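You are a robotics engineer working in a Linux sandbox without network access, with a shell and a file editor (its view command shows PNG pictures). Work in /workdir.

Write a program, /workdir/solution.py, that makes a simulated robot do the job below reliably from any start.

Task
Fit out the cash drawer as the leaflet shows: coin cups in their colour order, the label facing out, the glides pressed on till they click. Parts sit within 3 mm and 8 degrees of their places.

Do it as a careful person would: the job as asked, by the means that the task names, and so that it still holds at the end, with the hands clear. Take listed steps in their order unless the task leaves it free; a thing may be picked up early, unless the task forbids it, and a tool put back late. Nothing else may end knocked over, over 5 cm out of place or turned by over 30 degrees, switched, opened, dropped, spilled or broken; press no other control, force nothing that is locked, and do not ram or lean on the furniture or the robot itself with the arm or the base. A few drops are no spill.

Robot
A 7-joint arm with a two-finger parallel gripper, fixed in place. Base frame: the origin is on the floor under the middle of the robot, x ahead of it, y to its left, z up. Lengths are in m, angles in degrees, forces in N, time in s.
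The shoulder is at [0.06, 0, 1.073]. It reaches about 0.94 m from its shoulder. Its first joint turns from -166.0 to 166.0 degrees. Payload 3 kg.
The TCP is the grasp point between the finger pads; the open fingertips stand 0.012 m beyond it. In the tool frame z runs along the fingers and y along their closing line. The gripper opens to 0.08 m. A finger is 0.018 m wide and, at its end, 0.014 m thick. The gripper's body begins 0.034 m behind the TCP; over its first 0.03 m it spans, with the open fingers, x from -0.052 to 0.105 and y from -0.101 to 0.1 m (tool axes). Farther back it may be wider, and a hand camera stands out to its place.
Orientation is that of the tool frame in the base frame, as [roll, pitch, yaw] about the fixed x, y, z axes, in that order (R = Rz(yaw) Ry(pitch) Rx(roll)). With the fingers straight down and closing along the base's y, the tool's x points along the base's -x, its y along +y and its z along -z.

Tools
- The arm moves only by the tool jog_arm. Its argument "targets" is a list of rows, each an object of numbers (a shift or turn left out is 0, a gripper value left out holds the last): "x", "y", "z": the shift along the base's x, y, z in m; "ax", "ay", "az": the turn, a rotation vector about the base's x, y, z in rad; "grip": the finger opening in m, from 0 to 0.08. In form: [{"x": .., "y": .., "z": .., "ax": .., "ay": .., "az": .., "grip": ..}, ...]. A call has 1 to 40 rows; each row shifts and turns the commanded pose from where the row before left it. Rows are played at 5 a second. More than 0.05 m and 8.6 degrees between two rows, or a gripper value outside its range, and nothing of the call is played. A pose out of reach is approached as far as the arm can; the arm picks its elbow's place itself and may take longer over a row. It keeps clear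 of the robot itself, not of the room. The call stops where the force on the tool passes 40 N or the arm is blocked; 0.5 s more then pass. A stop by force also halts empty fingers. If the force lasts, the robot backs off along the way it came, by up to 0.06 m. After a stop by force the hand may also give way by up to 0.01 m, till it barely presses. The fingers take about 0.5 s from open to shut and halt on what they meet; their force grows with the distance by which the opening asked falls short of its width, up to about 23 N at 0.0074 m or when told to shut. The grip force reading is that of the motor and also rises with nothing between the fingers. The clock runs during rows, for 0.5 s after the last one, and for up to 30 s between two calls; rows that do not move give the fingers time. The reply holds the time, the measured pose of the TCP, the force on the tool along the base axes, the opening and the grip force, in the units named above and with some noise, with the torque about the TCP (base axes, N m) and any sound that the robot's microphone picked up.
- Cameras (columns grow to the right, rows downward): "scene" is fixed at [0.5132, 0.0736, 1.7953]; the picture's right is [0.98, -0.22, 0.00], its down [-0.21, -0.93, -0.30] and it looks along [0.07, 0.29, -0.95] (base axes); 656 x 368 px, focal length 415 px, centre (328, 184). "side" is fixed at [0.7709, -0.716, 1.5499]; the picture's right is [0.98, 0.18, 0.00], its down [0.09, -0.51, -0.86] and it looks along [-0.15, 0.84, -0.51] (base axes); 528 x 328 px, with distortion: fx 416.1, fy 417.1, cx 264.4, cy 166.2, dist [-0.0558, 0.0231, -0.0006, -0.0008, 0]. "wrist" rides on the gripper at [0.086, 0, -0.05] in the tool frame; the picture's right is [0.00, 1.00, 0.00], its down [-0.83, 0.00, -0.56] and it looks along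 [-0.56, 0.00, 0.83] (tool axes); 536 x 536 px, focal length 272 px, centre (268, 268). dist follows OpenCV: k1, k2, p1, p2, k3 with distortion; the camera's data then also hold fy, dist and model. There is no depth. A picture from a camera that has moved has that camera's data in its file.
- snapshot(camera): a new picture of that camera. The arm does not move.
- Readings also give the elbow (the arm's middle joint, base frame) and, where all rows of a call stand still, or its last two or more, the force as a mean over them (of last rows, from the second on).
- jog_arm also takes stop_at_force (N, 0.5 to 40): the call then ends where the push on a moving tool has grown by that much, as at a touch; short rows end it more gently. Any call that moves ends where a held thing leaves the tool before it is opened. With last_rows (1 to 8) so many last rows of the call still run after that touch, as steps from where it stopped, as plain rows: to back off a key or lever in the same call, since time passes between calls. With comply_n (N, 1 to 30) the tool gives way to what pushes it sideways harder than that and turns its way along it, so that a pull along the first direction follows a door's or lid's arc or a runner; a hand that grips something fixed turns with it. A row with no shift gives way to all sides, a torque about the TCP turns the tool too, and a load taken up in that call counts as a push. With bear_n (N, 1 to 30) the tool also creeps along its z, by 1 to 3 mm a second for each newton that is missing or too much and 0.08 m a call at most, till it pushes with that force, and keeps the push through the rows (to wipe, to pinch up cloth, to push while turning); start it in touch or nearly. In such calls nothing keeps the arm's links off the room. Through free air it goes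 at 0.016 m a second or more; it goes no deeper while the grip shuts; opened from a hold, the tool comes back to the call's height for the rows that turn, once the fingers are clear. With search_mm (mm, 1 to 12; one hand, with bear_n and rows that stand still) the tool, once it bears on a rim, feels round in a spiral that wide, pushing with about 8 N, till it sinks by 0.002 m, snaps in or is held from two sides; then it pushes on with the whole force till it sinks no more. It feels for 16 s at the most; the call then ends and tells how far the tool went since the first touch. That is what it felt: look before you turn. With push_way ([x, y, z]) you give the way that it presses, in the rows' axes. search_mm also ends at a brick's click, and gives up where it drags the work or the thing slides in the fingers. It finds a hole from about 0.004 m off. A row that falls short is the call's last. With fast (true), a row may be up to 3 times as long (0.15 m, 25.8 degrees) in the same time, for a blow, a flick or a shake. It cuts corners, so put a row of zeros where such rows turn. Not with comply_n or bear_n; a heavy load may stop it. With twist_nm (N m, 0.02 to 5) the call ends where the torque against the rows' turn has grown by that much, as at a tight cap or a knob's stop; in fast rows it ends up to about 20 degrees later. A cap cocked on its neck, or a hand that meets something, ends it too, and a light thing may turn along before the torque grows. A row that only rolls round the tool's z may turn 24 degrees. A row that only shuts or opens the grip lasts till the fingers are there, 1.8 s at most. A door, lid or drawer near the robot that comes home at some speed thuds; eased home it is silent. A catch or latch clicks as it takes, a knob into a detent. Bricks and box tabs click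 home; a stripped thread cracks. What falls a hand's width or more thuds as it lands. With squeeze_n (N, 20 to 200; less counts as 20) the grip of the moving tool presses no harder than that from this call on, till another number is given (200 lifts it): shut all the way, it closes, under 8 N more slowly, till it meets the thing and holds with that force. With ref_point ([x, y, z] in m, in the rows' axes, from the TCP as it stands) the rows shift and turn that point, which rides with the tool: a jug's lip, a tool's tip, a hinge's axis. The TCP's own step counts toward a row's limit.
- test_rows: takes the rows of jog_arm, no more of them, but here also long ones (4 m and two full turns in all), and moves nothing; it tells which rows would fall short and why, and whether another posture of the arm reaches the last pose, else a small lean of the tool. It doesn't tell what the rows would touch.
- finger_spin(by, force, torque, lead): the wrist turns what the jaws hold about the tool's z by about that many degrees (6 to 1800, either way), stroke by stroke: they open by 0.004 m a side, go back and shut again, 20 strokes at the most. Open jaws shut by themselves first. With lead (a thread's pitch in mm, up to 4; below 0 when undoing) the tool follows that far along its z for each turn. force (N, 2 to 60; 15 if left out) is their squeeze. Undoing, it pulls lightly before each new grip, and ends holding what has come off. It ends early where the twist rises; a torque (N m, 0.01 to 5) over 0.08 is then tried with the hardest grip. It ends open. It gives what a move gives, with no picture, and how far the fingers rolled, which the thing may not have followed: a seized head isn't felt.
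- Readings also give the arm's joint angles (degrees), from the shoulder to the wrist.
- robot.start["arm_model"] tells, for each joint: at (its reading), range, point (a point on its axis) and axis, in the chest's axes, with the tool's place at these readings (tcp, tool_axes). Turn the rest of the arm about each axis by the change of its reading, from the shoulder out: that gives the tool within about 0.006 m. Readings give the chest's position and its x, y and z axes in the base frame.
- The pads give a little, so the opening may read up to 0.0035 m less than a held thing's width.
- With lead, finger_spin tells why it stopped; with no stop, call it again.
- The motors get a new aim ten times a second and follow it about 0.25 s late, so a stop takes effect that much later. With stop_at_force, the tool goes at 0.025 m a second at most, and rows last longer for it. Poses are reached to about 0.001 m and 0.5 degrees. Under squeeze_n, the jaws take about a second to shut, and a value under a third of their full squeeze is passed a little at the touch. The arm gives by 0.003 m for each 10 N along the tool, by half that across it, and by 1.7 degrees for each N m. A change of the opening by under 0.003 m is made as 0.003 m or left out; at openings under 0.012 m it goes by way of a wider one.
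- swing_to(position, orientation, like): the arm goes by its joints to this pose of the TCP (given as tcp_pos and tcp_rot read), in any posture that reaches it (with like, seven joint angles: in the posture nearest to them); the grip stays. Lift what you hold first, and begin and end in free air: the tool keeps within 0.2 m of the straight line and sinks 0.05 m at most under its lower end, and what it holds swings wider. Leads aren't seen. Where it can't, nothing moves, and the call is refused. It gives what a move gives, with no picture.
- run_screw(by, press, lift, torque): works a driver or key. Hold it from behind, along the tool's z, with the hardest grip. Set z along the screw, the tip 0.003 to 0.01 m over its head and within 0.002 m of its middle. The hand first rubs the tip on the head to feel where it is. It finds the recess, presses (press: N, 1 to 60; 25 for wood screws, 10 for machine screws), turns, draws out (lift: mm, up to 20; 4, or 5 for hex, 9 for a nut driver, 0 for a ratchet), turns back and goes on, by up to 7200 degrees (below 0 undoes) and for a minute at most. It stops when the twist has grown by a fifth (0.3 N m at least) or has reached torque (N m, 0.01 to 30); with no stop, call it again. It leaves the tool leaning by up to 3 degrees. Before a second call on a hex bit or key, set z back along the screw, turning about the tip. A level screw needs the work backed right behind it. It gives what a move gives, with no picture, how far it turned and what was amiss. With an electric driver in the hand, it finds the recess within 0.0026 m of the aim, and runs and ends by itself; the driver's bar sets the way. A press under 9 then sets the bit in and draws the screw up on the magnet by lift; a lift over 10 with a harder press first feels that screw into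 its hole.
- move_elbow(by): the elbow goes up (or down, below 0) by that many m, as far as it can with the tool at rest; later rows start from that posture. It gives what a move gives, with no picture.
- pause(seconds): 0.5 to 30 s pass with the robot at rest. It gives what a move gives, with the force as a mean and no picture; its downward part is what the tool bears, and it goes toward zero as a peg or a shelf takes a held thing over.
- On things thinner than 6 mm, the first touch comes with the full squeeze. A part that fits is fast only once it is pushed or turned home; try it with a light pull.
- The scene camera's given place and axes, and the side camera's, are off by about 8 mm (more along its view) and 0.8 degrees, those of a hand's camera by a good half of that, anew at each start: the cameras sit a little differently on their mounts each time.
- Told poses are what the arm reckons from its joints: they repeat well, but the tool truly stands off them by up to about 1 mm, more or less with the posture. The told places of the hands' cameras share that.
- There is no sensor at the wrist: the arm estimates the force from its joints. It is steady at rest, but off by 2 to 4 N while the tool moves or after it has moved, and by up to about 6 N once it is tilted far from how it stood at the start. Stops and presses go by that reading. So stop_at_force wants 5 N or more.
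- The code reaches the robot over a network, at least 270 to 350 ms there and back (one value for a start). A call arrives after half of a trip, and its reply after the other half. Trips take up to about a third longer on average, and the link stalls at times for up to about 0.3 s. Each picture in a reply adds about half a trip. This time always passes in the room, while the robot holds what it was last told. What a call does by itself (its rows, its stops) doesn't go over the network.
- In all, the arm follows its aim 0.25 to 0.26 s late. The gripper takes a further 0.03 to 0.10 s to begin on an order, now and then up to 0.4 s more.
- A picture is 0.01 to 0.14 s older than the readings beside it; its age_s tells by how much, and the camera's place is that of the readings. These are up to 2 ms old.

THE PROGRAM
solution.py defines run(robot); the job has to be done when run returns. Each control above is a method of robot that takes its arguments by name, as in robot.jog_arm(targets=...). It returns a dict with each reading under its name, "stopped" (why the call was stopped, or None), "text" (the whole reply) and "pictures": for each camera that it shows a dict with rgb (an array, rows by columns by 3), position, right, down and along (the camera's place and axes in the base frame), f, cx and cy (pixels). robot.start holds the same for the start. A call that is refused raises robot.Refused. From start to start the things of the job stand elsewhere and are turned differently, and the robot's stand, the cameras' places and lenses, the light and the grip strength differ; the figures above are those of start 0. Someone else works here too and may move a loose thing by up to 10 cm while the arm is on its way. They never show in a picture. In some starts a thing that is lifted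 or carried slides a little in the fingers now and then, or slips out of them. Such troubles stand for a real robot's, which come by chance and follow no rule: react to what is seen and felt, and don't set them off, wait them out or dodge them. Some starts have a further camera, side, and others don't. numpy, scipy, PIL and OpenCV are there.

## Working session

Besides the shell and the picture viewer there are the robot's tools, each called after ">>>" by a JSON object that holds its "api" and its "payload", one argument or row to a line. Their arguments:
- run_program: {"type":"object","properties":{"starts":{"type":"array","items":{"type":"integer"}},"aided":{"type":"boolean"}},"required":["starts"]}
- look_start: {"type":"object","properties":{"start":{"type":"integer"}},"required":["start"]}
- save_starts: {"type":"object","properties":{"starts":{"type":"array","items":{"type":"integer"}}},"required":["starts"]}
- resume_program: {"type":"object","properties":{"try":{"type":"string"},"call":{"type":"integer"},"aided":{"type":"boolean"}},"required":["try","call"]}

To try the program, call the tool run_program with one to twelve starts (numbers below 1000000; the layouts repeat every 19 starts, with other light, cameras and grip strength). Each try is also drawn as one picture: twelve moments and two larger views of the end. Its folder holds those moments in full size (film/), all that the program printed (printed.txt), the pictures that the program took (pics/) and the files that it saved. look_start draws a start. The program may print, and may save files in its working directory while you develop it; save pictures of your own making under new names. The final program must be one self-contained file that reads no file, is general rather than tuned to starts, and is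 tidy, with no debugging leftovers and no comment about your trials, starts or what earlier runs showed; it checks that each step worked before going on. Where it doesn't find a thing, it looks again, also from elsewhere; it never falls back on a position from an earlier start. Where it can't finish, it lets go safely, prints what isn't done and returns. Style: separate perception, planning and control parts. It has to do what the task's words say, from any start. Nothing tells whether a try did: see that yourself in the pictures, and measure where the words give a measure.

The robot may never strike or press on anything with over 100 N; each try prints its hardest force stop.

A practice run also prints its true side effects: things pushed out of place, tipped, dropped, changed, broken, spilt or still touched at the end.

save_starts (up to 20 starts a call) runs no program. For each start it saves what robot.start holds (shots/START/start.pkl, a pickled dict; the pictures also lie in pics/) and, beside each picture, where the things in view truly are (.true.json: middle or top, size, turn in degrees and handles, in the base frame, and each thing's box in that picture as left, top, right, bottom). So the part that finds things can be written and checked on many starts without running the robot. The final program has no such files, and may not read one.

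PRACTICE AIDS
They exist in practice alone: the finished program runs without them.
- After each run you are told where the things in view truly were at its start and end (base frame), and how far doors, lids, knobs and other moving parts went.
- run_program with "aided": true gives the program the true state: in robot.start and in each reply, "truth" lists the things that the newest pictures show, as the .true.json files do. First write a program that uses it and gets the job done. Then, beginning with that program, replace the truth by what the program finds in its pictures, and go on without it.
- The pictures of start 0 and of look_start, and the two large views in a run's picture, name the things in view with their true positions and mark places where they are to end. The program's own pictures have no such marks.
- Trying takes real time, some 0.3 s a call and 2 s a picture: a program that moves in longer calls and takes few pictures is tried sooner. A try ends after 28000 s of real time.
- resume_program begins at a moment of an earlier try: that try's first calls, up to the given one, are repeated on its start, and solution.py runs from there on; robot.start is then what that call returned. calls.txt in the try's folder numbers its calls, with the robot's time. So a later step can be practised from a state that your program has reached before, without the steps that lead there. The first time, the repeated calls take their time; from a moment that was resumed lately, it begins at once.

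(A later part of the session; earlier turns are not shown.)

```bash
cd /workdir && cat src/10_geometry.py src/20_shapes.py src/25_kinds.py
```

```text
# ----------------------------------------------------------------------------
# Geometry helpers.  Lengths are in mm, angles in degrees, poses are 4x4.
# ----------------------------------------------------------------------------

X, Y, Z = np.eye(3)


def pose(position=(0, 0, 0), turn=(0, 0, 0)):
    """A pose from a position and a rotation vector."""
    T = np.eye(4)
    T[:3, :3] = cv2.Rodrigues(np.radians(np.asarray(turn, float)))[0]
    T[:3, 3] = position
    return T


def upright(x, y, z, yaw=0.0):
    """A pose that is turned about the vertical alone."""
    return pose((x, y, z), (0, 0, yaw))


def offset(six):
    """A pose from six numbers: a shift and a rotation vector."""
    return pose(six[:3], six[3:6])


def inverse(T):
    out = np.eye(4)
    out[:3, :3] = T[:3, :3].T
    out[:3, 3] = -T[:3, :3].T @ T[:3, 3]
    return out


def apply(T, points):
    return np.asarray(points, float) @ T[:3, :3].T + T[:3, 3]


def seen_from(T, points):
    """The points in the frame that has this pose."""
    return apply(inverse(T), points)


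def turn_of(R):
    """The rotation vector of a rotation matrix or pose."""
    return Rotation.from_matrix(R[:3, :3]).as_rotvec(degrees=True)


def yaw_of(T):
    return math.degrees(math.atan2(T[1, 0], T[0, 0]))


def tilt_of(T):
    return math.degrees(math.acos(np.clip(T[2, 2], -1, 1)))


def about(pivot, six):
    """A shift and a turn about the pivot."""
    return pose(pivot) @ offset(six) @ pose(-np.asarray(pivot, float))


def levelled(T, pivot=(0, 0, 0)):
    """The upright pose with the same yaw that has the pivot at the same place."""
    return upright(*apply(T, pivot), yaw_of(T)) @ pose(-np.asarray(pivot, float))


def change(a, b):
    """The shift and the rotation vector that lead from pose a to pose b."""
    return np.r_[b[:3, 3] - a[:3, 3], turn_of(b[:3, :3] @ a[:3, :3].T)]


def steps(a, b, length, angle=7.0):
    """Poses on the straight way from a to b, no more than that length and angle apart."""
    way = change(a, b)
    count = max(1, math.ceil(max(np.linalg.norm(way[:3]) / length, np.linalg.norm(way[3:]) / angle)))
    return [moved(a, way * (i + 1) / count) for i in range(count)]


def moved(T, six):
    """The pose shifted and turned about its own origin, along the base's axes."""
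    out = offset(six) @ T
    out[:3, 3] = T[:3, 3] + six[:3]
    return out


def wrap(angle, period=360.0):
    return (angle + period / 2) % period - period / 2


def unit(v):
    v = np.asarray(v, float)
    return v / np.maximum(np.linalg.norm(v, axis=-1, keepdims=True), 1e-12)


def shifted(T, by):
    """The pose shifted along the base's axes."""
    out = T.copy()
    out[:3, 3] += by
    return out


def grid(*axes):
    """All combinations of the values on the axes, one a row."""
    return np.stack(np.meshgrid(*axes, indexing="ij"), -1).reshape(-1, len(axes)).astype(float)


def span(half, step):
    """Even steps from -half to half."""
    n = int(round(half / step))
    return np.arange(-n, n + 1) * step


def circle(radius, z, count=24):
    """Points on a level circle at the height z."""
    turn = np.radians(np.arange(count) * 360 / count)
    return np.c_[radius * np.cos(turn), radius * np.sin(turn), np.full(count, z)]


def rounded(half_x, half_y, radius, z):
    """The corners of a level rectangle with round corners, anticlockwise."""
    arcs = apply(upright(0, 0, 0, 11.25), circle(radius / math.cos(math.radians(11.25)), z, 16))
    return arcs + np.sign(arcs) * (half_x - radius, half_y - radius, 0)


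MAP_CELLS, CELL = 300, 5.0


def cells(points):
    """The rows and columns in a height map at which points lie."""
    index = np.clip(points[..., :2] / CELL + MAP_CELLS / 2, 0, MAP_CELLS - 1).round().astype(np.int32)
    return index[..., 1], index[..., 0]


def height_map(solids, level):
    """A map of the tops of solids, given by their corners, that stand on a level."""
    heights = np.full((MAP_CELLS, MAP_CELLS), level, np.float32)
    for corners in sorted(solids, key=lambda corners: corners[:, 2].max()):
        cv2.fillConvexPoly(heights, cv2.convexHull(np.stack(cells(corners)[::-1], 1)), max(level, corners[:, 2].max()))
    return heights


class Shape:
    """A rigid thing as a camera sees it: edges, round flanks, and solids that hide them.

    An edge's light is 1 where its left side is the brighter one, -1 where its right side is,
    and 0 where either may be.
    """

    def __init__(self, spacing=2.0):
        self.spacing = spacing
        self.points = np.zeros((0, 3))
        self.tangents = np.zeros((0, 3))
        self.lights = np.zeros(0)
        self.flanks = []
        self.bodies = []
        self.solids = []
        self.corners = []
        self.margin = 0.7

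    def _add(self, points, tangents, light):
        self.lights = np.r_[self.lights, np.full(len(points), light)]
        self.points = np.vstack([self.points, points])
        self.tangents = np.vstack([self.tangents, unit(tangents)])
        return self

    def _stations(self, length):
        n = max(2, int(length / self.spacing))
        return (np.arange(n)[:, None] + 0.5) / n

    def line(self, a, b, light=0):
        a, b = np.array(a, float), np.array(b, float)
        s = self._stations(np.linalg.norm(b - a))
        return self._add(a + s * (b - a), np.tile(b - a, (len(s), 1)), light)

    def path(self, corners, light=0, closed=False):
        for a, b in zip(corners, list(corners[1:]) + ([corners[0]] if closed else [])):
            self.line(a, b, light)
        return self

    def ring(self, centre, radius, light=0):
        """A level circle, anticlockwise."""
        n = max(15, int(2 * math.pi * radius / self.spacing))
        a = np.radians(360 * (np.arange(n)[:, None] + 0.5) / n)
        return self._add(centre + radius * (np.cos(a) * X + np.sin(a) * Y), np.cos(a) * Y - np.sin(a) * X, light)

    def flank(self, a, b, radius):
        """The two outlines of a cylinder from a to b."""
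        self.flanks.append((np.array(a, float), np.array(b, float), radius))
        return self

    def hull(self, corners):
        """A convex solid with no edges of its own."""
        self.solids.append(np.unique(ConvexHull(corners).equations.round(6), axis=0))
        self.corners.append(np.asarray(corners, float))
        return self

    def body(self, corners, light=0):
        """A convex solid that shows by its silhouette; light is 1 if it is brighter than the ground."""
        self.bodies.append((np.asarray(corners, float), light))
        return self.hull(corners)

    def block(self, low, high):
        return self.hull(grid(*zip(low, high)))

    def rod(self, a, b, radius):
        a, b = np.array(a, float), np.array(b, float)
        side = np.linalg.svd((b - a)[None])[2][1:]
        rim = circle(radius, 0, 12)[:, :2] @ side
        return self.hull(np.vstack([a + rim, b + rim]))

    def box(self, low, high):
        """A solid block with all its edges."""
        corners = grid(*zip(low, high))
        for i, j in itertools.combinations(range(8), 2):
            if np.count_nonzero(corners[i] != corners[j]) == 1:
                self.line(corners[i], corners[j])
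        return self.block(low, high)

    def hides(self, points, eye, margin=-0.3):
        """Which points have one of the solids, grown by margin, between them and the eye."""
        hidden = np.zeros(len(points), bool)
        for planes in self.solids:
            at_point = points @ planes[:, :3].T + planes[:, 3] - margin
            at_eye = planes[:, :3] @ eye + planes[:, 3] - margin
            cross = at_point / np.where(at_point == at_eye, 1e-9, at_point - at_eye)
            enter = np.where(at_point > 0, np.where(at_eye > 0, 2, cross), 0).max(1)
            leave = np.where((at_point <= 0) & (at_eye > 0), cross, 1).min(1)
            hidden |= enter < leave
        return hidden

    def distance(self, points):
        """About how far the nearest of the points is from the solids; below zero inside them."""
        return min((points @ planes[:, :3].T + planes[:, 3]).max(1).min() for planes in self.solids)

    def outline(self, eye):
        """Points, tangents and lights of all that shows from the eye."""
        points, tangents, lights = [self.points], [self.tangents], [self.lights]
        for a, b, radius in self.flanks:
            axis = unit(b - a)
            across = (eye - a) - axis * ((eye - a) @ axis)
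            cos = radius / max(np.linalg.norm(across), 1e-6)
            s = self._stations(np.linalg.norm(b - a))
            for side in (-1, 1) if cos < 0.8 else ():
                out = cos * unit(across) + side * math.sqrt(1 - cos ** 2) * np.cross(axis, unit(across))
                points.append(a + radius * out + s * (b - a))
                tangents.append(np.tile(axis, (len(s), 1)))
                lights.append(np.zeros(len(s)))
        for corners, light in self.bodies:
            ahead = unit(corners.mean(0) - eye)
            right = np.linalg.svd(ahead[None])[2][1]
            local = (corners - eye) @ np.c_[right, np.cross(right, ahead), ahead]
            rim = corners[cv2.convexHull((local[:, :2] / local[:, 2:]).astype(np.float32), returnPoints=False)[:, 0]]
            runs = np.roll(rim, -1, 0) - rim
            ends = np.cumsum(np.linalg.norm(runs, axis=1))
            s = self._stations(ends[-1])[:, 0] * ends[-1]
            side = np.searchsorted(ends, s)
            points.append(rim[side] + runs[side] - (ends[side] - s)[:, None] * unit(runs[side]))
            tangents.append(unit(runs[side]))
            lights.append(np.full(len(s), light))
        points, tangents, lights = np.vstack(points), np.vstack(tangents), np.concatenate(lights)
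        shown = ~self.hides(points, eye)
        return points[shown], tangents[shown], lights[shown]
# ----------------------------------------------------------------------------
# The shapes of the things
#
# The drawer's frame lies on the table under the middle of its tray: x to the right, y to the
# rear.  A part's frame lies at the middle of its foot and has the drawer's axes once it is fitted.
# ----------------------------------------------------------------------------

RIM, FLOOR, FRONT = 53.0, 6.0, -121.85
CELLS = (-108.0, -36.0, 36.0, 108.0)
CROSS_GUIDES, LONG_GUIDE, PIN_ROW = (-72.0, 0.0, 72.0), -46.75, 84.0
POCKET, HOLDER, SOCKETS = (89.95, -110.8), (-91.9, -123.6), (0.0, -128.2)
STUDS = [(x, y) for y in (80.1, -76.8) for x in (-155.1, 155.1)]
BOARDS = [((-395, -210, 0), (-195, 105, 18)), ((195, -205, 0), (400, 90, 12))]
TABLE_EDGE = -254.0


def drawer_shape():
    shape = Shape(2.5)
    x, y, (px, py), hx = 143.35, 99.77, POCKET, HOLDER[0]
    shape.line((-148, FRONT, RIM), (px - 9, FRONT, RIM), 1).line((px + 9, FRONT, RIM), (148, FRONT, RIM), 1)
    shape.line((-140, -y, RIM), (140, -y, RIM), -1).line((-140, y, RIM), (140, y, RIM), 1)
    shape.line((-140, 102.95, RIM), (140, 102.95, RIM), -1).line((-140, FRONT, 3.3), (140, FRONT, 3.3), 1)
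    shape.path([(px + a, py + b, RIM) for a, b in
                ((-6.6, -7.4), (-15.4, -7.4), (-15.4, 7.4), (15.4, 7.4), (15.4, -7.4), (6.6, -7.4))], 1)
    shape.block((-152, FRONT, 0), (152, -y, RIM)).block((-146, y, 0), (146, 103, RIM))
    for side in (-1, 1):
        shape.line((side * 164, -97, 52.85), (side * 164, 98, 52.85), side)
        shape.line((side * x, -97, RIM), (side * x, 97, RIM), -side)
        shape.line((side * 152.1, -120, RIM), (side * 152.1, -102, RIM), side)
        shape.line((px + side * 6.6, FRONT, 37), (px + side * 6.6, FRONT, 52))
        shape.block((side * x, -y, 0), (side * 164, 103, 52.85))
        socket = np.array([side * 32, SOCKETS[1], 0])
        shape.ring(socket + 37.15 * Z, 3.2, -1).flank(socket + 16 * Z, socket + 33 * Z, 6.7)
        shape.rod(socket + 14 * Z, socket + 36.5 * Z, 6.6)
        shape.line((hx + side * 28.2, -128.4, 17), (hx + side * 28.2, -128.4, 42))
        shape.line((hx + side * 22.75, -128.4, 20), (hx + side * 22.75, -128.4, 40))
        shape.block((hx + side * 22.75, -128.4, 15.4), (hx + side * 28.2, FRONT, 41))
        for wall in (-1, 1):
            shape.line(*grid([side * 138], [LONG_GUIDE + wall * 1.3], (10, 42)), wall * side)
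            for guide in CROSS_GUIDES:
                shape.line(*grid([guide + wall * 1.3], [side * 95], (10, 42)), -wall * side)
    for cell in CELLS:
        shape.flank((cell, PIN_ROW, 14), (cell, PIN_ROW, 40), 2.95)
    for stud in STUDS:
        shape.flank((*stud, 54), (*stud, 59), 2.4).rod((*stud, RIM), (*stud, 61), 2.3)
    return shape


def leaflet_shape():
    """The room that the leaflet and its stand take up behind the drawer."""
    return Shape().hull([(x, y, z) for x in (-225, 225) for y, z in ((128, 0), (132, 40), (277, 322), (330, 0))])


def ground_shape():
    """What a fallen part may lie on or against: the boards and the rack round the drawer, its floor and its pins."""
    shape = Shape().block(*BOARDS[0]).block(*BOARDS[1]).block((-149, -213, 0), (149, -177, 18))
    shape.margin = -2.5
    for cell in CELLS:
        shape.rod((cell, PIN_ROW, 0), (cell, PIN_ROW, 45), 3)
    return shape.block((-146, -100, 0), (146, 100, FLOOR))


def divider_shape(half, slots=()):
    shape = Shape(2.0)
    cuts = [-half] + [slot + side * 3.8 for slot in slots for side in (-1, 1)] + [half]
    for a, b in zip(cuts[::2], cuts[1::2]):
        shape.line((a + 1, -1, 44), (b - 1, -1, 44), 1).line((a + 1, 1, 44), (b - 1, 1, 44), -1)
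    for x, y in grid((-half, half), (-1, 1)):
        shape.line((x, y, 20), (x, y, 43))
    return shape.block((-half, -1, 0), (half, 1, 44))


def sheet_shape(length, height):
    """A plate as it shows from any side."""
    return Shape(2.5).body(grid((-length / 2, length / 2), (-1, 1), (0, height)))


def plate_marks(length, height, xs, faces, low, high):
    """Upright lines on a plate's faces: the sides of its notches, or the strokes of its print."""
    shape = Shape(1.0)
    for x, y in grid(xs, faces):
        shape.line((x, y, low), (x, y, high))
    return shape.block((-length / 2, -1, 0), (length / 2, 1, height))


def plate_ends(length, height):
    """The two ends of a plate's bright top edge."""
    shape = Shape(0.25)
    for side in (-1, 1):
        shape.line((side * length / 2, -0.6, height), (side * length / 2, 0.6, height), side)
    return shape


def plate_corners(length, height):
    """The four corners of a plate that is seen edge-on."""
    shape = Shape(0.25)
    for x, z in grid((-length / 2, length / 2), (0, height)):
        shape.line((x, -0.6, z), (x, 0.6, z))
    return shape.block((-length / 2, -1, 0), (length / 2, 1, height))


def weight_shape():
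    shape = Shape(2.0)
    shape.ring(36.8 * Z, 3.25, -1).body(np.vstack([circle(7, 2), circle(7, 36.1), circle(6.2, 36.9)]))
    tongue = np.vstack([circle(11.1, 0), [(-14.5, -68, 0), (-9, -76.1, 0), (9, -76.1, 0), (14.5, -68, 0)]])
    return shape.body(np.vstack([tongue, tongue + 2 * Z]), -1)


def cup_shape():
    shape = Shape(2.5)
    shape.body(np.vstack([rounded(28.3, 20.3, 5.3, 0.2), rounded(30, 22, 7, 2.8), rounded(30, 22, 7, 33.4)]))
    shape.path(rounded(28.27, 20.23, 5.5, 33.65), -1, closed=True)
    return shape.body(grid((-1.4, 1.4), (-19, 19), (33, 45.7)))


LOCK_BODY, BARREL = ((-15, -7, 0), (15, 7, 30)), pose((0, -7, 18.45), (90, 0, 0))


def lock_shape():
    shape = Shape(1.5).block(*LOCK_BODY)
    shape.body(apply(BARREL, np.vstack([circle(5.9, 0), circle(5.9, 4.6), circle(5, 5.5)])))
    shape.path([(-15, -7, 30), (15, -7, 30), (15, 7, 30), (-15, 7, 30)], closed=True)
    for x, y in grid((-15, 15), (-7, 7)):
        shape.line((x, y, 12), (x, y, 29))
    return shape.box((-7.8, -1.8, 30), (7.8, 1.8, 44))


def label_shape():
    shape = Shape(1.5)
    shape.line((-24, -1, 38), (24, -1, 38), 1).line((-24, 1, 38), (24, 1, 38), -1)
    for x, y in grid((-25, 25), (-1, 1)):
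        shape.line((x, y, 12), (x, y, 37))
    return shape.block((-25, -1, 0), (25, 1, 38))


def pull_shape():
    """The pull's frame lies midway between the tips of its pins. Of its shiny bar only the ends are outlined."""
    shape = Shape(1.0)
    for x in (-31.9, 31.9):
        shape.ring((x, 0, 29.05), 3.95).flank((x, 0, 21), (x, 0, 27.5), 5.35).rod((x, 0, 20), (x, 0, 28.3), 5.25)
        shape.flank((x, 0, 12), (x, 0, 19), 3.0).rod((x, 0, 0), (x, 0, 20), 2.9)
        shape.flank((x, -7, 24.1), (x, -19, 24.1), 3.75).rod((x, 0, 24.1), (x, -24, 24.1), 3.7)
        shape.flank((0.6 * x, -25.85, 24.1), (0.75 * x, -25.85, 24.1), 3.95)
    return shape.rod((-30, -25.85, 24.1), (30, -25.85, 24.1), 3.8)


def glide_shape():
    return Shape(1.5).ring(12 * Z, 6.85).body(np.vstack([circle(8, 0), circle(8, 10.7), circle(6.85, 12)]))


FINGERTIP = 12.0


def finger_shape(opening):
    """The two fingers, in the tool frame."""
    shape, gap = Shape(), opening / 2
    shape.margin = 0.0
    for side in (-1, 1):
        shape.block((-10, side * (gap - 0.3), -10), (10, side * (gap + 14.5), 12))
        shape.hull(np.vstack([grid((-10.5, 10.5), side * (gap + np.array([5, 15.5])), [-6]),
                              grid((-12, 12), side * (gap + np.array([13, 27])), [-24]),
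                              grid((-12, 12), side * (gap + np.array([13, 29])), [-40])]))
    return shape


def opening_for(width):
    return min(80.0, max(width + 10, 15))


@functools.cache
def hand_points(opening):
    """Points on the hand wherever it could come to touch something, in the tool frame."""
    def skin(low, high, step=6.0):
        points = grid(*(np.linspace(a, b, max(2, math.ceil(abs(b - a) / step) + 1)) for a, b in zip(low, high)))
        return points[((points == low) | (points == high)).any(1)]

    gap = opening / 2
    fingers = np.vstack([skin((-9, gap, -6), (9, gap + 14, 12), 3)]
                        + [skin((-11, gap + out - 8, z), (11, gap + out, z - 0.1))
                           for out, z in ((17, -11), (20.5, -16), (24, -21), (27, -26))])
    return np.vstack([fingers, fingers * (1, -1, 1), skin((-23, -101, -40), (23, 101, -34)),
                      skin((68, -17, -85), (105, 17, -44)), skin((-52, -60, -85), (-30, 60, -42), 8),
                      skin((-45, -104, -150), (35, 104, -60), 25), skin((-55, -55, -300), (55, 55, -150), 40)])


DRAWER, LEAFLET, GROUND = drawer_shape(), leaflet_shape(), ground_shape()
TABLE = Shape().block((-900, TABLE_EDGE, -900), (900, 900, 0))
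# ----------------------------------------------------------------------------
# The kinds of parts, in the order of the leaflet's steps
# ----------------------------------------------------------------------------

@dataclasses.dataclass(eq=False)
class Kind:
    """A kind of part: how it looks, where the kit keeps it, how it is held and how it is fitted."""

    name: str
    shape: Shape
    store: tuple         # the side of the drawer on which its board lies: x0, x1, y0, y1
    levels: tuple        # the heights at which its foot may stand
    period: float        # the turn after which it is the same again; 0 if it is round
    places: list         # its places in the drawer
    grip: tuple          # the point by which it is held
    headings: tuple      # the ways that the hand may face there
    width: float         # its width between the fingers
    tips: float          # the fingertips stay above this height on it
    sway: tuple          # how far it may be turned in the hand, about the tool's axes
    mouth: float         # the height of its foot at which it enters its place
    play: float          # how well it has to be lined up there
    entered: float       # the height of its foot below which it may be let go
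    push: float = 0.0    # the force with which it is pressed home; 0 if it just stands there
    crown: tuple = ()    # the point at which it is pressed
    paints: tuple = ()   # the colours that its main body may have
    sag: float = 0.0     # how far it leans about its x on its board
    leeway: float = 0.0  # how much higher it may be gripped where there is little room
    lowest: float = 0.0  # the height of its foot from which it is pressed down instead of carried
    lead: tuple = ()     # a way in, corner first and along the walls: x, y, height of its foot, turn about y
    pinches: tuple = ()  # how it can be gripped after a fall: point, closing directions, width
    marks: Shape = None  # what tells which way round a plate lies

    def sheet(self):
        return sheet_shape(*self.size[::2])

    @property
    def corners(self):
        return np.vstack(self.shape.corners)

    def samples(self):
        """Its corners, and points between them."""
        return np.vstack([np.linspace(a, a[np.linalg.norm(a[:, None] - a, axis=2).argmax(1)], 8).reshape(-1, 3)
                          for a in self.shape.corners])

    @property
    def size(self):
        return np.ptp(self.corners, axis=0)

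    @property
    def middle(self):
        """The middle of its main body."""
        return (self.shape.corners[0].min(0) + self.shape.corners[0].max(0)) / 2

    @property
    def is_plate(self):
        return self.size[1] < 3

    @property
    def is_long(self):
        return self.size[0] > 150

    @property
    def slide(self):
        """How far it may slide down in the fingers and yet be held."""
        return 18 if self.is_long else 8

    @property
    def is_loose(self):
        return len(self.levels) > 1


LEFT, RIGHT, AHEAD = (-480, -170, -270, 170), (175, 440, -270, 150), (-170, 170, -250, -145)
TRAY = (-80, 80, -55, 10)
IN_SLOT, LOOSE, ALL_ROUND = (5,), (0, 6, 12, 18), tuple(range(0, 360, 10))
SLOT_DEPTH = 13.0
ACROSS = circle(1, 0)[:12]

LONG_DIVIDER = Kind(
    "long divider", divider_shape(142, CROSS_GUIDES), LEFT, IN_SLOT, 180, [upright(0, LONG_GUIDE, FLOOR)],
    grip=(0, 0, 28), headings=(0, 180), width=2, tips=16, sway=(0.15, 0.3, 0.1),
    mouth=RIM, play=0.5, entered=17, push=10, crown=(36, 0, 44), leeway=12,
    marks=plate_marks(284, 44, grid(CROSS_GUIDES, (-1.4, 1.4)).sum(1), (-1, 1), 24, 40))
CROSS_DIVIDER = Kind(
    "cross divider", divider_shape(99), LEFT, IN_SLOT, 360, [upright(x, 0, FLOOR, 90) for x in CROSS_GUIDES],
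    grip=(-20, 0, 28), headings=(0,), width=2, tips=16, sway=(0.15, 0.3, 0.1),
    mouth=RIM, play=0.5, entered=17, push=10, crown=(0, 0, 44), leeway=12,
    marks=plate_marks(198, 44, (LONG_GUIDE - 1.4, LONG_GUIDE + 1.4), (-1, 1), 4, 20))
WEIGHT = Kind(
    "note weight", weight_shape(), RIGHT, LOOSE, 360, [upright(x, PIN_ROW, FLOOR) for x in CELLS],
    grip=(0, 0, 31), headings=ALL_ROUND, width=14, tips=5, sway=(0.3, 1.2, 3),
    mouth=45, play=0.5, entered=28, paints=("brass",), leeway=4,
    pinches=(*(((0, 0, z), ACROSS, 14) for z in (16, 26, 33)), *(((0, y, 1), [Z], 2) for y in (-25, -45, -65)),
             ((0, -20, 1), [X], 24.5), ((0, -45, 1), [X], 27)))
CUP = Kind(
    "coin cup", cup_shape(), RIGHT, LOOSE, 180, [upright(x, -73.75, FLOOR) for x in CELLS],
    grip=(0, 0, 34), headings=(90, 270), width=3, tips=15, sway=(0.3, 0.7, 0.3),
    mouth=RIM, play=0.6, entered=26, paints=("red", "yellow", "green", "blue"), leeway=6,
    pinches=(*(((x, 0, 20), [Y], 44) for x in (-18, 0, 18)), *(((0, y, 20), [X], 60) for y in (-10, 10)),
             *(((x, y, 17), [Z], 33.4) for x, y in grid((-20, 20), (-12, 12))),
             *(((0, y, 45), [X], 3) for y in (-10, 10))))
LOCK = Kind(
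    "lock", lock_shape(), AHEAD, (0, *IN_SLOT, 12, 18), 360, [upright(*POCKET, 23)],
    grip=(0, 0, 42), headings=(0, 180), width=3.6, tips=32.5, sway=(0.2, 0.7, 0.2),
    mouth=RIM, play=0.3, entered=40, push=20, crown=(0, 0, 44), paints=("brass",), lowest=25.5,
    pinches=(((0, 0, 10), [X], 30), ((0, 0, 22), [X], 30), ((0, -2.75, 20), [Y], 19.5), ((0, 0, 41), [Y], 3.6)))
LABEL = Kind(
    "label", label_shape(), AHEAD, IN_SLOT, 360, [upright(*HOLDER, 18.6)],
    grip=(0, 0, 35), headings=(0, 180), width=2, tips=20, sway=(0.2, 0.5, 0.2),
    mouth=RIM + 2.5, play=0.45, entered=35.5, push=10, crown=(0, 0, 38), lowest=RIM + 13.5 - 35,
    lead=((1.5, -0.9, 49.5, -5), (1.5, 0.5, 46.5, -5), (1.5, 0.5, 43.3, -5), (-0.8, 0.5, 43.3, -5),
          (-0.7, 0.5, 39.5, -4), (0, 0, 36, 0)),
    marks=plate_marks(50, 38, span(16, 1), [-1], 15.5, 22.5))
PULL = Kind(
    "pull", pull_shape(), AHEAD, IN_SLOT, 360, [upright(*SOCKETS, 17.15)],
    grip=(0, -16.5, 25), headings=(90,), width=71.8, tips=14.3, sway=(0.5, 0.8, 0.15),
    mouth=37.2, play=0.4, entered=28, push=20, crown=(0, -6, 29.25), sag=2.8)
GLIDE = Kind(
    "glide", glide_shape(), LEFT, LOOSE, 0, [upright(*stud, RIM) for stud in STUDS],
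    grip=(0, 0, 12), headings=ALL_ROUND, width=16, tips=1.3, sway=(0.3, 1.5, 0.01),
    mouth=61, play=0.45, entered=57.5, push=20, crown=(0, 0, 12), paints=("white",), leeway=3,
    pinches=(((0, 0, 6), ACROSS, 16), ((0, 0, 6), [Z], 12)))
KINDS = (LONG_DIVIDER, CROSS_DIVIDER, WEIGHT, CUP, LOCK, LABEL, PULL, GLIDE)
```

```bash
cd /workdir && cat src/30_pictures.py src/35_search.py src/40_drawer.py src/45_colours.py
```

```text
# ----------------------------------------------------------------------------
# Perception: pictures, and fitting shapes to their edges
# ----------------------------------------------------------------------------

GAMMA = 2.2


def normal_of(runs):
    """The unit normals of directions in a picture."""
    return unit(runs[..., ::-1] * (1, -1))


class Picture:
    """A camera picture with its pose and, for the hand camera, the hand that shows in it."""

    def __init__(self, data, tool=None, opening=None):
        self.rgb = np.asarray(data["rgb"])
        self.size = np.array(self.rgb.shape[1::-1])
        u, _, vt = np.linalg.svd(np.c_[data["right"], data["down"], data["along"]])
        self.told = np.eye(4)
        self.told[:3, :3] = u @ vt
        self.told[:3, 3] = 1000 * np.asarray(data["position"])
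        self.camera = self.told
        self.focal = np.array([data["f"], data.get("fy", data["f"])])
        self.centre = np.array([data["cx"], data["cy"]]) - 0.5
        self.distortion = data.get("dist")
        self.tool, self.opening = tool, opening
        self.blockers = [] if tool is None else [(finger_shape(opening), tool)]
        self.tone = np.sqrt(self.rgb.astype(np.float32) + 8) * 16
        self.linear = (self.rgb.astype(np.float32) + 8) ** GAMMA
        self._gradients = {}

    def mounted(self, correction):
        """Applies the correction of the camera's mount."""
        self.camera = self.told @ correction
        return self

    @property
    def eye(self):
        return self.camera[:3, 3]

    def pixels(self, local):
        """Pixels of points given in the camera's frame."""
        n = local[..., :2] / np.maximum(local[..., 2:], 1e-3)
        if self.distortion is not None:
            r2 = np.minimum((n ** 2).sum(-1, keepdims=True), 1.5)
            n = n * (1 + self.distortion[0] * r2 + self.distortion[1] * r2 ** 2)
        return n * self.focal + self.centre

    def project(self, points):
        return self.pixels(seen_from(self.camera, points))

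    def rays(self, pixels):
        n = (np.asarray(pixels, float) - self.centre) / self.focal
        return np.concatenate([n, np.ones_like(n[..., :1])], -1) @ self.camera[:3, :3].T

    def on_level(self, pixels, z):
        """Where the rays through the pixels meet the level z."""
        rays = self.rays(pixels)
        return self.eye + rays * (z - self.eye[2]) / np.minimum(rays[..., 2:], -1e-6)

    def inside(self, pixels, border=5):
        return ((pixels > border) & (pixels < self.size - 1 - border)).all(-1)

    def shows(self, points, others=()):
        """Which points lie in the picture with neither the hand nor the other things before them."""
        shown = self.inside(self.project(points))
        for shape, T in itertools.chain(self.blockers, others):
            back = inverse(T)
            shown[shown] = ~shape.hides(apply(back, points[shown]), apply(back, self.eye), shape.margin)
        return shown

    def colours(self, points):
        """The colours at points of the base frame."""
        px = self.project(points).astype(np.float32).reshape(-1, points.shape[-2], 2)
        return cv2.remap(self.rgb, px, None, cv2.INTER_LINEAR).reshape(points.shape).astype(np.float32)

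    def gradients(self, blur):
        """Products of the colour gradients (xx, xy, yy), and the gradient of brightness."""
        if blur not in self._gradients:
            smooth = cv2.GaussianBlur(self.tone, (0, 0), blur)
            gx, gy = (cv2.Sobel(smooth, cv2.CV_32F, *d) / 8 for d in ((1, 0), (0, 1)))
            self._gradients[blur] = (np.dstack([(a * b).mean(2) for a, b in ((gx, gx), (gx, gy), (gy, gy))]),
                                     np.dstack([gx.mean(2), gy.mean(2)]))
        return self._gradients[blur]

    def contrast(self, pixels, normals, lights, blur):
        """From 0 to 1: how clearly an edge with these normals and lights passes through the pixels."""
        px = pixels.astype(np.float32).reshape(-1, pixels.shape[-2], 2)
        g, slope = (cv2.remap(m, px, None, cv2.INTER_LINEAR).reshape(pixels.shape[:-1] + (-1,))
                    for m in self.gradients(blur))
        nx, ny = normals[..., 0], normals[..., 1]
        across = g[..., 0] * nx * nx + 2 * g[..., 1] * nx * ny + g[..., 2] * ny * ny
        clear = np.sqrt(np.maximum(across - 2 * (g[..., 0] + g[..., 2] - across), 0))
        clear = np.where(lights * (slope[..., 0] * nx + slope[..., 1] * ny) < 0, 0.1 * clear, clear)
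        return clear / (clear + 6.0 / (0.8 + blur))

    def edges_near(self, pixels, normals, lights, reach):
        """For each pixel, the distance along its normal to the edge that stands out, and its strength."""
        taps = span(reach + 1.5, 0.5)
        along = normals[:, ::-1] * (1, -1)
        px = (pixels[:, None, None] + taps[:, None, None] * normals[:, None, None]
              + span(2, 1)[:, None] * along[:, None, None])
        samples = cv2.remap(self.linear, px.astype(np.float32).reshape(len(px), -1, 2), None,
                            cv2.INTER_CUBIC, borderMode=cv2.BORDER_REPLICATE)
        profile = samples.reshape(len(px), len(taps), -1, 3).mean(2)
        rise = (profile[:, 4:] - profile[:, :-4] + profile[:, 3:-1] - profile[:, 1:-3]) / 3
        slope, taps = np.sqrt((rise ** 2).mean(2)), taps[3:-3]
        left, mid, right = slope[:, :-2], slope[:, 1:-1], slope[:, 2:]
        level = np.maximum(profile[:, 3:-3].mean(2), 1.0)
        merit = np.where((mid >= left) & (mid > right), mid, 0) * 8 / GAMMA * level ** (0.5 / GAMMA - 1)
        merit[lights[:, None] * rise[:, 1:-1].sum(2) < 0] = 0
        best = (np.sqrt(merit) * np.exp(-0.5 * (taps / (0.8 * reach)) ** 2)).argmax(1)
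        left, mid, right, merit = (a[np.arange(len(px)), best] for a in (left, mid, right, merit))
        fine = 0.25 * (left - right) / np.minimum(left - 2 * mid + right, -1e-6)
        return taps[best] + np.clip(fine, -0.25, 0.25), merit


class Sighting:
    """The part of a shape's outline that shows in a picture when the shape stands at a pose."""

    def __init__(self, picture, shape, T, others=()):
        self.picture = picture
        points, tangents, lights = shape.outline(seen_from(T, picture.eye))
        self.total = len(points)
        shown = picture.shows(apply(T, points), others)
        self.points, self.tangents, self.lights = points[shown], tangents[shown], lights[shown]

    def image(self, T):
        """Pixels and their normals for a pose, or for a stack of poses, in the base frame."""
        local = inverse(self.picture.camera) @ T
        R, t = np.swapaxes(local[..., :3, :3], -1, -2), local[..., None, :3, 3]
        pixels = self.picture.pixels(self.points @ R + t)
        run = self.picture.pixels((self.points + 0.1 * self.tangents) @ R + t) - pixels
        return pixels, normal_of(run)

    def scores(self, poses, blur):
        """Mean edge contrast along the outline for each pose."""
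        if len(self.points) == 0:
            return np.zeros(len(poses))
        chunks = np.array_split(poses, 1 + len(poses) * len(self.points) // 200000)
        return np.concatenate([self.picture.contrast(*self.image(c), self.lights, blur).mean(1) for c in chunks])

    def match(self, T, reach):
        """Pairs the outline with the nearest edges of the picture."""
        self.pixels, self.normals = self.image(T)
        self.distance, self.strength = np.zeros(0), np.zeros(0)
        if len(self.points):
            self.distance, self.strength = self.picture.edges_near(self.pixels, self.normals, self.lights, reach)
        self.weight = np.clip((self.strength - 1.0) / 4.0, 0, 1)
        return self

    def misfit(self, T):
        pixels = self.picture.pixels(apply(inverse(self.picture.camera) @ T, self.points))
        return ((pixels - self.pixels) * self.normals).sum(1) - self.distance


class Fit:
    """What a fit found: its parameters, their covariance, and how much of the outline lay on edges."""

    def __init__(self, x, covariance, good):
        self.x, self.covariance = x, covariance
        self.count, self.support = int(good.sum()), good.sum() / max(len(good), 1)
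        self.merit = self.support ** 2 * self.count


def fit_edges(views, placement, prior, reaches):
    """Finds the parameters that lay shapes on the pictures' edges.

    views are (picture, shape, hiding things); placement(x) gives one pose for each of them;
    prior is the spread that each parameter is expected to have about zero; reaches tell, round
    by round, within how many pixels of the outlines edges are looked for.
    """
    prior = np.asarray(prior, float)
    x = np.zeros(len(prior))
    for reach in reaches:
        seen = [Sighting(p, shape, T, others).match(T, reach)
                for (p, shape, others), T in zip(views, placement(x))]

        def misfit(at):
            return np.concatenate([s.misfit(T) for s, T in zip(seen, placement(at))])

        trust = np.concatenate([s.weight for s in seen])
        error = misfit(x)
        J = np.stack([(misfit(x + 0.01 * e) - error) / 0.01 for e in np.eye(len(x))], 1)
        step = np.zeros(len(x))
        for scale in np.geomspace(reach / 2, reach / 4, 8):
            w = 2.0 * trust / (1 + ((error + J @ step) / scale) ** 2) ** 2
            H = J.T @ (J * w[:, None]) + np.diag(prior ** -2)
            step = -np.linalg.solve(H, J.T @ (w * error) + x / prior ** 2)
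        x, error = x + step, error + J @ step
    return Fit(x, np.linalg.inv(H), (abs(error) < 1.0) & (trust > 0.2))
# ----------------------------------------------------------------------------
# Perception: searching pictures for a shape
# ----------------------------------------------------------------------------

def sweep(pictures, shape, frame, region, levels, yaws, cell, blur, count=6, others=(), apart=(12, 12)):
    """The likeliest upright poses of a shape in a region (x0, x1, y0, y1) of a frame, by its edges.

    Gives (evidence, pose) pairs, the best first, that lie this far apart along the shape's x or y.
    """
    pad = int(np.linalg.norm(np.vstack(shape.corners)[:, :2], axis=1).max() / cell) + 3
    xs, ys = (low + cell * np.arange(-pad, int((high - low) / cell) + 1 + pad)
              for low, high in (region[:2], region[2:]))
    nx, ny, ground = len(xs) - 2 * pad, len(ys) - 2 * pad, grid(xs, ys, [0]).reshape(len(xs), len(ys), 3)
    storey = max(cell, 3.0)

    @functools.cache
    def layer(picture, height):
        points = apply(frame, ground + height * storey * Z)
        shown = picture.shows(points[::2, ::2].reshape(-1, 3), others).reshape(points[::2, ::2].shape[:2])
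        pixels = picture.project(points)
        runs = [(picture.project(points + 0.1 * axis) - pixels).astype(np.float32) for axis in frame[:3, :3].T]
        return pixels, runs, shown.repeat(2, 0).repeat(2, 1)[:len(xs), :len(ys)]

    @functools.cache
    def response(picture, height, heading, light):
        pixels, runs, shown = layer(picture, height)
        run = runs[2] if heading is None else math.cos(heading) * runs[0] + math.sin(heading) * runs[1]
        contrast = picture.contrast(pixels, normal_of(run), light, blur)
        return np.where(shown, contrast - 0.25, 0).astype(np.float32)

    best, choice = np.full((nx, ny), -np.inf), np.zeros((nx, ny, 2))
    for yaw in yaws:
        turn = upright(0, 0, 0, yaw)
        middle = frame @ upright(np.mean(region[:2]), np.mean(region[2:]), np.mean(levels), yaw)
        marks = []
        for picture in pictures:
            points, tangents, lights = shape.outline(seen_from(middle, picture.eye))
            pick = np.unique(np.linspace(0, len(points) - 1, 90).astype(int))
            for point, tangent, light in zip(apply(turn, points[pick]), apply(turn, tangents[pick]), lights[pick]):
                half, step = divmod(round(math.atan2(tangent[1], tangent[0]) * 8 / math.pi), 8)
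                steep = abs(tangent[2]) > 0.7
                heading, sense = (None, np.sign(tangent[2])) if steep else (step * math.pi / 8, (-1) ** half)
                i, j = pad + np.round(point[:2] / cell).astype(int)
                marks.append((picture, point[2], heading, light * sense, i, j))
        for level in levels:
            total = np.zeros((nx, ny), np.float32)
            for picture, z, heading, light, i, j in marks:
                total += response(picture, round((level + z) / storey), heading, light)[i:i + nx, j:j + ny]
            total *= len(pictures) / len(marks)
            choice[total > best] = level, yaw
            best = np.maximum(best, total)
    found, places = [], ground[pad:pad + nx, pad:pad + ny]
    while len(found) < count and best.max() > 0:
        i, j = np.unravel_index(best.argmax(), best.shape)
        T = upright(*places[i, j, :2], *choice[i, j])
        found.append((best[i, j], frame @ T))
        best[(abs(seen_from(T, places)[..., :2]) < apart).all(-1)] = 0
    return found


def settle(pictures, shape, T, prior, others=(), reaches=(4, 2.5, 2), pivot=(0, 0, 0)):
    """Refines a shape's pose; prior is its spread along and about the shape's own axes. Gives the pose and the fit."""
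    def placement(x):
        return [T @ about(pivot, x)] * len(pictures)

    views = [(picture, shape, others) for picture in pictures]
    fit = fit_edges(views, placement, np.maximum(prior, 1e-3), reaches)
    return placement(fit.x)[0], fit
# ----------------------------------------------------------------------------
# Perception: the drawer, and the true seat of the hand camera
# ----------------------------------------------------------------------------

POSTURE_ERROR, VIEW_ERROR = np.repeat([0.4, 0.05], 3), np.repeat([0.7, 0.08], 3)


def spot_drawer(pictures, shoulder):
    """Rough poses of whatever looks like the drawer within the arm's reach, the likeliest first."""
    region = (shoulder[0] - 850, shoulder[0] + 850, shoulder[1] - 850, shoulder[1] + 850)
    levels, yaws, found = shoulder[2] - np.arange(250, 450, 40), np.arange(0, 360, 3), []
    for picture in pictures:
        for _, T in sweep([picture], DRAWER, np.eye(4), region, levels, yaws, 7, 1.4, count=4, apart=(15, 15)):
            T, fit = settle([picture], DRAWER, T, (10, 10, 30, 0, 0, 3), reaches=(4, 3, 2, 2))
            if fit.support > 0.7 and fit.count > 300:
                found.append((fit.support, T))
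    return [T for _, T in sorted(found, key=lambda item: -item[0])]


def sight_drawer(picture, drawer, prior, others=(), reaches=(4, 2.5, 2)):
    """Where the drawer seems to be in one picture; the fit's parameters are the camera's displacement."""
    seen = inverse(picture.camera) @ drawer

    def placement(x):
        return [picture.camera @ inverse(offset(x)) @ seen]

    fit = fit_edges([(picture, DRAWER, others)], placement, prior, reaches)
    return placement(fit.x)[0], fit


def catch_drawer(picture, guess, room):
    """Like sight_drawer, from a guess that may be off by room."""
    region = (-room, room, -room, room)
    tries = sweep([picture], DRAWER, guess, region, span(room, 6), span(room / 10, 1), 3, 2.0, count=3)
    sights = [sight_drawer(picture, T, np.repeat([10, 1.0], 3), reaches=(6, 4, 2.5, 2)) for _, T in tries]
    sights = [sight for sight in sights if sight[1].support > 0.55 and sight[1].count > 80]
    return max(sights, key=lambda sight: sight[1].support, default=None)


def calibrate(sights, guess):
    """The camera mount's correction and the drawer's pose that explain (picture, seen pose, fit) best."""
    covariances = [3 * fit.covariance + np.diag(POSTURE_ERROR ** 2) for *_, fit in sights]
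    scales = [np.linalg.cholesky(np.linalg.inv(covariance)).T for covariance in covariances]

    def misfit(x):
        rows = [x[:6] / (6, 6, 12, 0.6, 0.6, 0.6)]
        for (picture, seen, _), scale in zip(sights, scales):
            camera = guess @ upright(*x[6:]) @ inverse(seen) @ picture.camera
            error = inverse(camera) @ picture.told @ offset(x[:6])
            rows.append(scale @ np.r_[error[:3, 3], turn_of(error)])
        return np.concatenate(rows)

    x = least_squares(misfit, least_squares(misfit, np.zeros(10)).x, loss="soft_l1", f_scale=2.0).x
    return offset(x[:6]), guess @ upright(*x[6:])
# ----------------------------------------------------------------------------
# Perception: colours, and the leaflet
# ----------------------------------------------------------------------------

# For each colour: its ranges of hue, saturation and brightness.
PAINTS = {"red": (335, 378, 0.35, 1, 0.03, 2), "yellow": (38, 70, 0.38, 1, 0.03, 2),
          "green": (80, 170, 0.22, 1, 0.03, 2), "blue": (195, 255, 0.28, 1, 0.03, 2),
          "brass": (33, 52, 0.48, 1, 0.1, 2), "white": (0, 361, 0, 0.22, 0.35, 2),
          "black": (0, 361, 0, 0.3, 0, 0.25), "grey": (0, 361, 0, 0.25, 0.08, 2)}


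def painted(rgb, name, strictness=1.0):
    """Which of the white-balanced pixels have a colour."""
    hsv = cv2.cvtColor((rgb / 255).astype(np.float32).reshape(-1, 1, 3), cv2.COLOR_RGB2HSV).reshape(rgb.shape)
    low, high = np.reshape(PAINTS[name], (3, 2)).T
    if name == "brass":    # where it mirrors the wood it is deeper and redder
        hsv[..., 0] += 6 * ((hsv[..., 1] > 0.75) & (hsv[..., 0] < low[0]))
    hsv[..., 0] = low[0] + (hsv[..., 0] - low[0]) % 360
    return ((hsv >= low * (1, strictness, 1)) & (hsv <= high)).all(-1)


def surface_colours(pictures, T, points, others=()):
    """The colours at those of a thing's points that show in the pictures."""
    points = apply(T, points)
    return np.vstack([p.colours(points)[p.shows(points, others)] for p in pictures])


def paint_of(pictures, kind, T, others, white):
    """Which of its kind's colours a part's main body shows at this pose, or None."""
    core = kind.middle + grid(*[span(0.3, 0.15)] * 3) * np.ptp(kind.shape.corners[0], axis=0)
    colours = surface_colours(pictures, T, core, others) / white
    share, name = max((painted(colours, name).mean(), name) for name in kind.paints) if len(colours) else (0, None)
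    return name if share > 0.3 else None


def outshines_ground(picture, middle):
    """Whether what the picture shows at a glide's middle is whiter than all round it."""
    across = np.linalg.svd((middle - picture.eye)[None])[2][1:]
    inner, outer = (picture.colours(middle + circle(radius, 0)[:, :2] @ across).min(1) for radius in (4.5, 13))
    return np.percentile(inner, 75) > 1.12 * np.percentile(outer, 65)


def bore_is_on_top(pictures, T, others):
    """Whether the pictures show a glide's dark bore at the end that this pose takes for its top."""
    votes = 0.0
    for picture in pictures:
        facing = unit(seen_from(T, picture.eye))[2]
        middle, rim = (surface_colours([picture], T, circle(radius, 12 * (facing > 0), 8), others) for radius in (1, 5))
        if abs(facing) > 0.25 and len(middle) and len(rim):
            votes += facing * (0.75 - np.median(middle) / max(np.median(rim), 1))
    return votes > 0


def barrel_tint(pictures, T, others, white):
    """How colourful the pictures are where a lock at this pose would have its steel barrel."""
    points = apply(BARREL, np.vstack([circle(3.5, 2, 8), circle(3.5, 4, 8)]))
    colours = surface_colours(pictures, T, points, [*others, (Shape().block(*LOCK_BODY), T)]) / white
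    return np.median(1 - colours.min(1) / np.maximum(colours.max(1), 1)) if len(colours) else 0.3


def leaflet_patches(picture, drawer, mask):
    """The largest patches of a mask that lie on the leaflet, as (how far right, centre, area)."""
    mask = cv2.morphologyEx(mask.astype(np.uint8), cv2.MORPH_CLOSE, np.ones((3, 3)))
    _, _, stats, centres = cv2.connectedComponentsWithStats(mask)
    eye, rays, areas = seen_from(drawer, picture.eye), picture.rays(centres) @ drawer[:3, :3], stats[:, 4]
    keep = np.flatnonzero(LEAFLET.hides(eye + 1000 * rays, eye) & (areas > 20) & (areas < 3000))
    return [(rays[i, 0] / rays[i, 1], centres[i], areas[i]) for i in keep[np.argsort(-areas[keep])][:7]]


def read_cup_order(picture, drawer, white):
    """The cups' colours from left to right in the leaflet's drawings of the drawer, or None."""
    smooth = cv2.GaussianBlur(picture.rgb.astype(np.float32), (0, 0), 1.0) / white
    votes = collections.Counter()
    for strictness in (0.7, 1.0, 1.3):
        masks = {name: painted(smooth, name, strictness) & (smooth.max(2) > 20) for name in CUP.paints}
        patches = [[(*patch, name) for patch in leaflet_patches(picture, drawer, mask)] for name, mask in masks.items()]
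        for row in itertools.product(*patches):
            _, centres, areas, names = zip(*sorted(row, key=lambda patch: patch[0]))
            gaps = np.diff(centres, axis=0)
            pitch = np.linalg.norm(gaps.mean(0))
            even = np.linalg.norm(gaps - gaps.mean(0), axis=1).max() < 0.25 * pitch
            if even and max(areas) < 2.2 * min(areas) and pitch < 1.9 * math.sqrt(np.mean(areas)):
                votes[names] += sum(areas)
    order, weight = (votes.most_common(1) or [(None, 0)])[0]
    return order if weight > 0.75 * sum(votes.values()) else None


def print_on(pictures, T):
    """How strongly print shows on the front of a label at this pose."""
    points = apply(T, grid(span(17, 0.7), [-1], np.arange(17, 24)))
    marks = [0.0]
    for picture in pictures:
        if unit(seen_from(T, picture.eye))[1] < -0.2 and picture.shows(points).all():
            tone = np.log(picture.colours(points)[:, 1] + 8).reshape(-1, 7)
            marks.append(abs(tone[4:] - tone[:-4]).mean())
    return max(marks)
```

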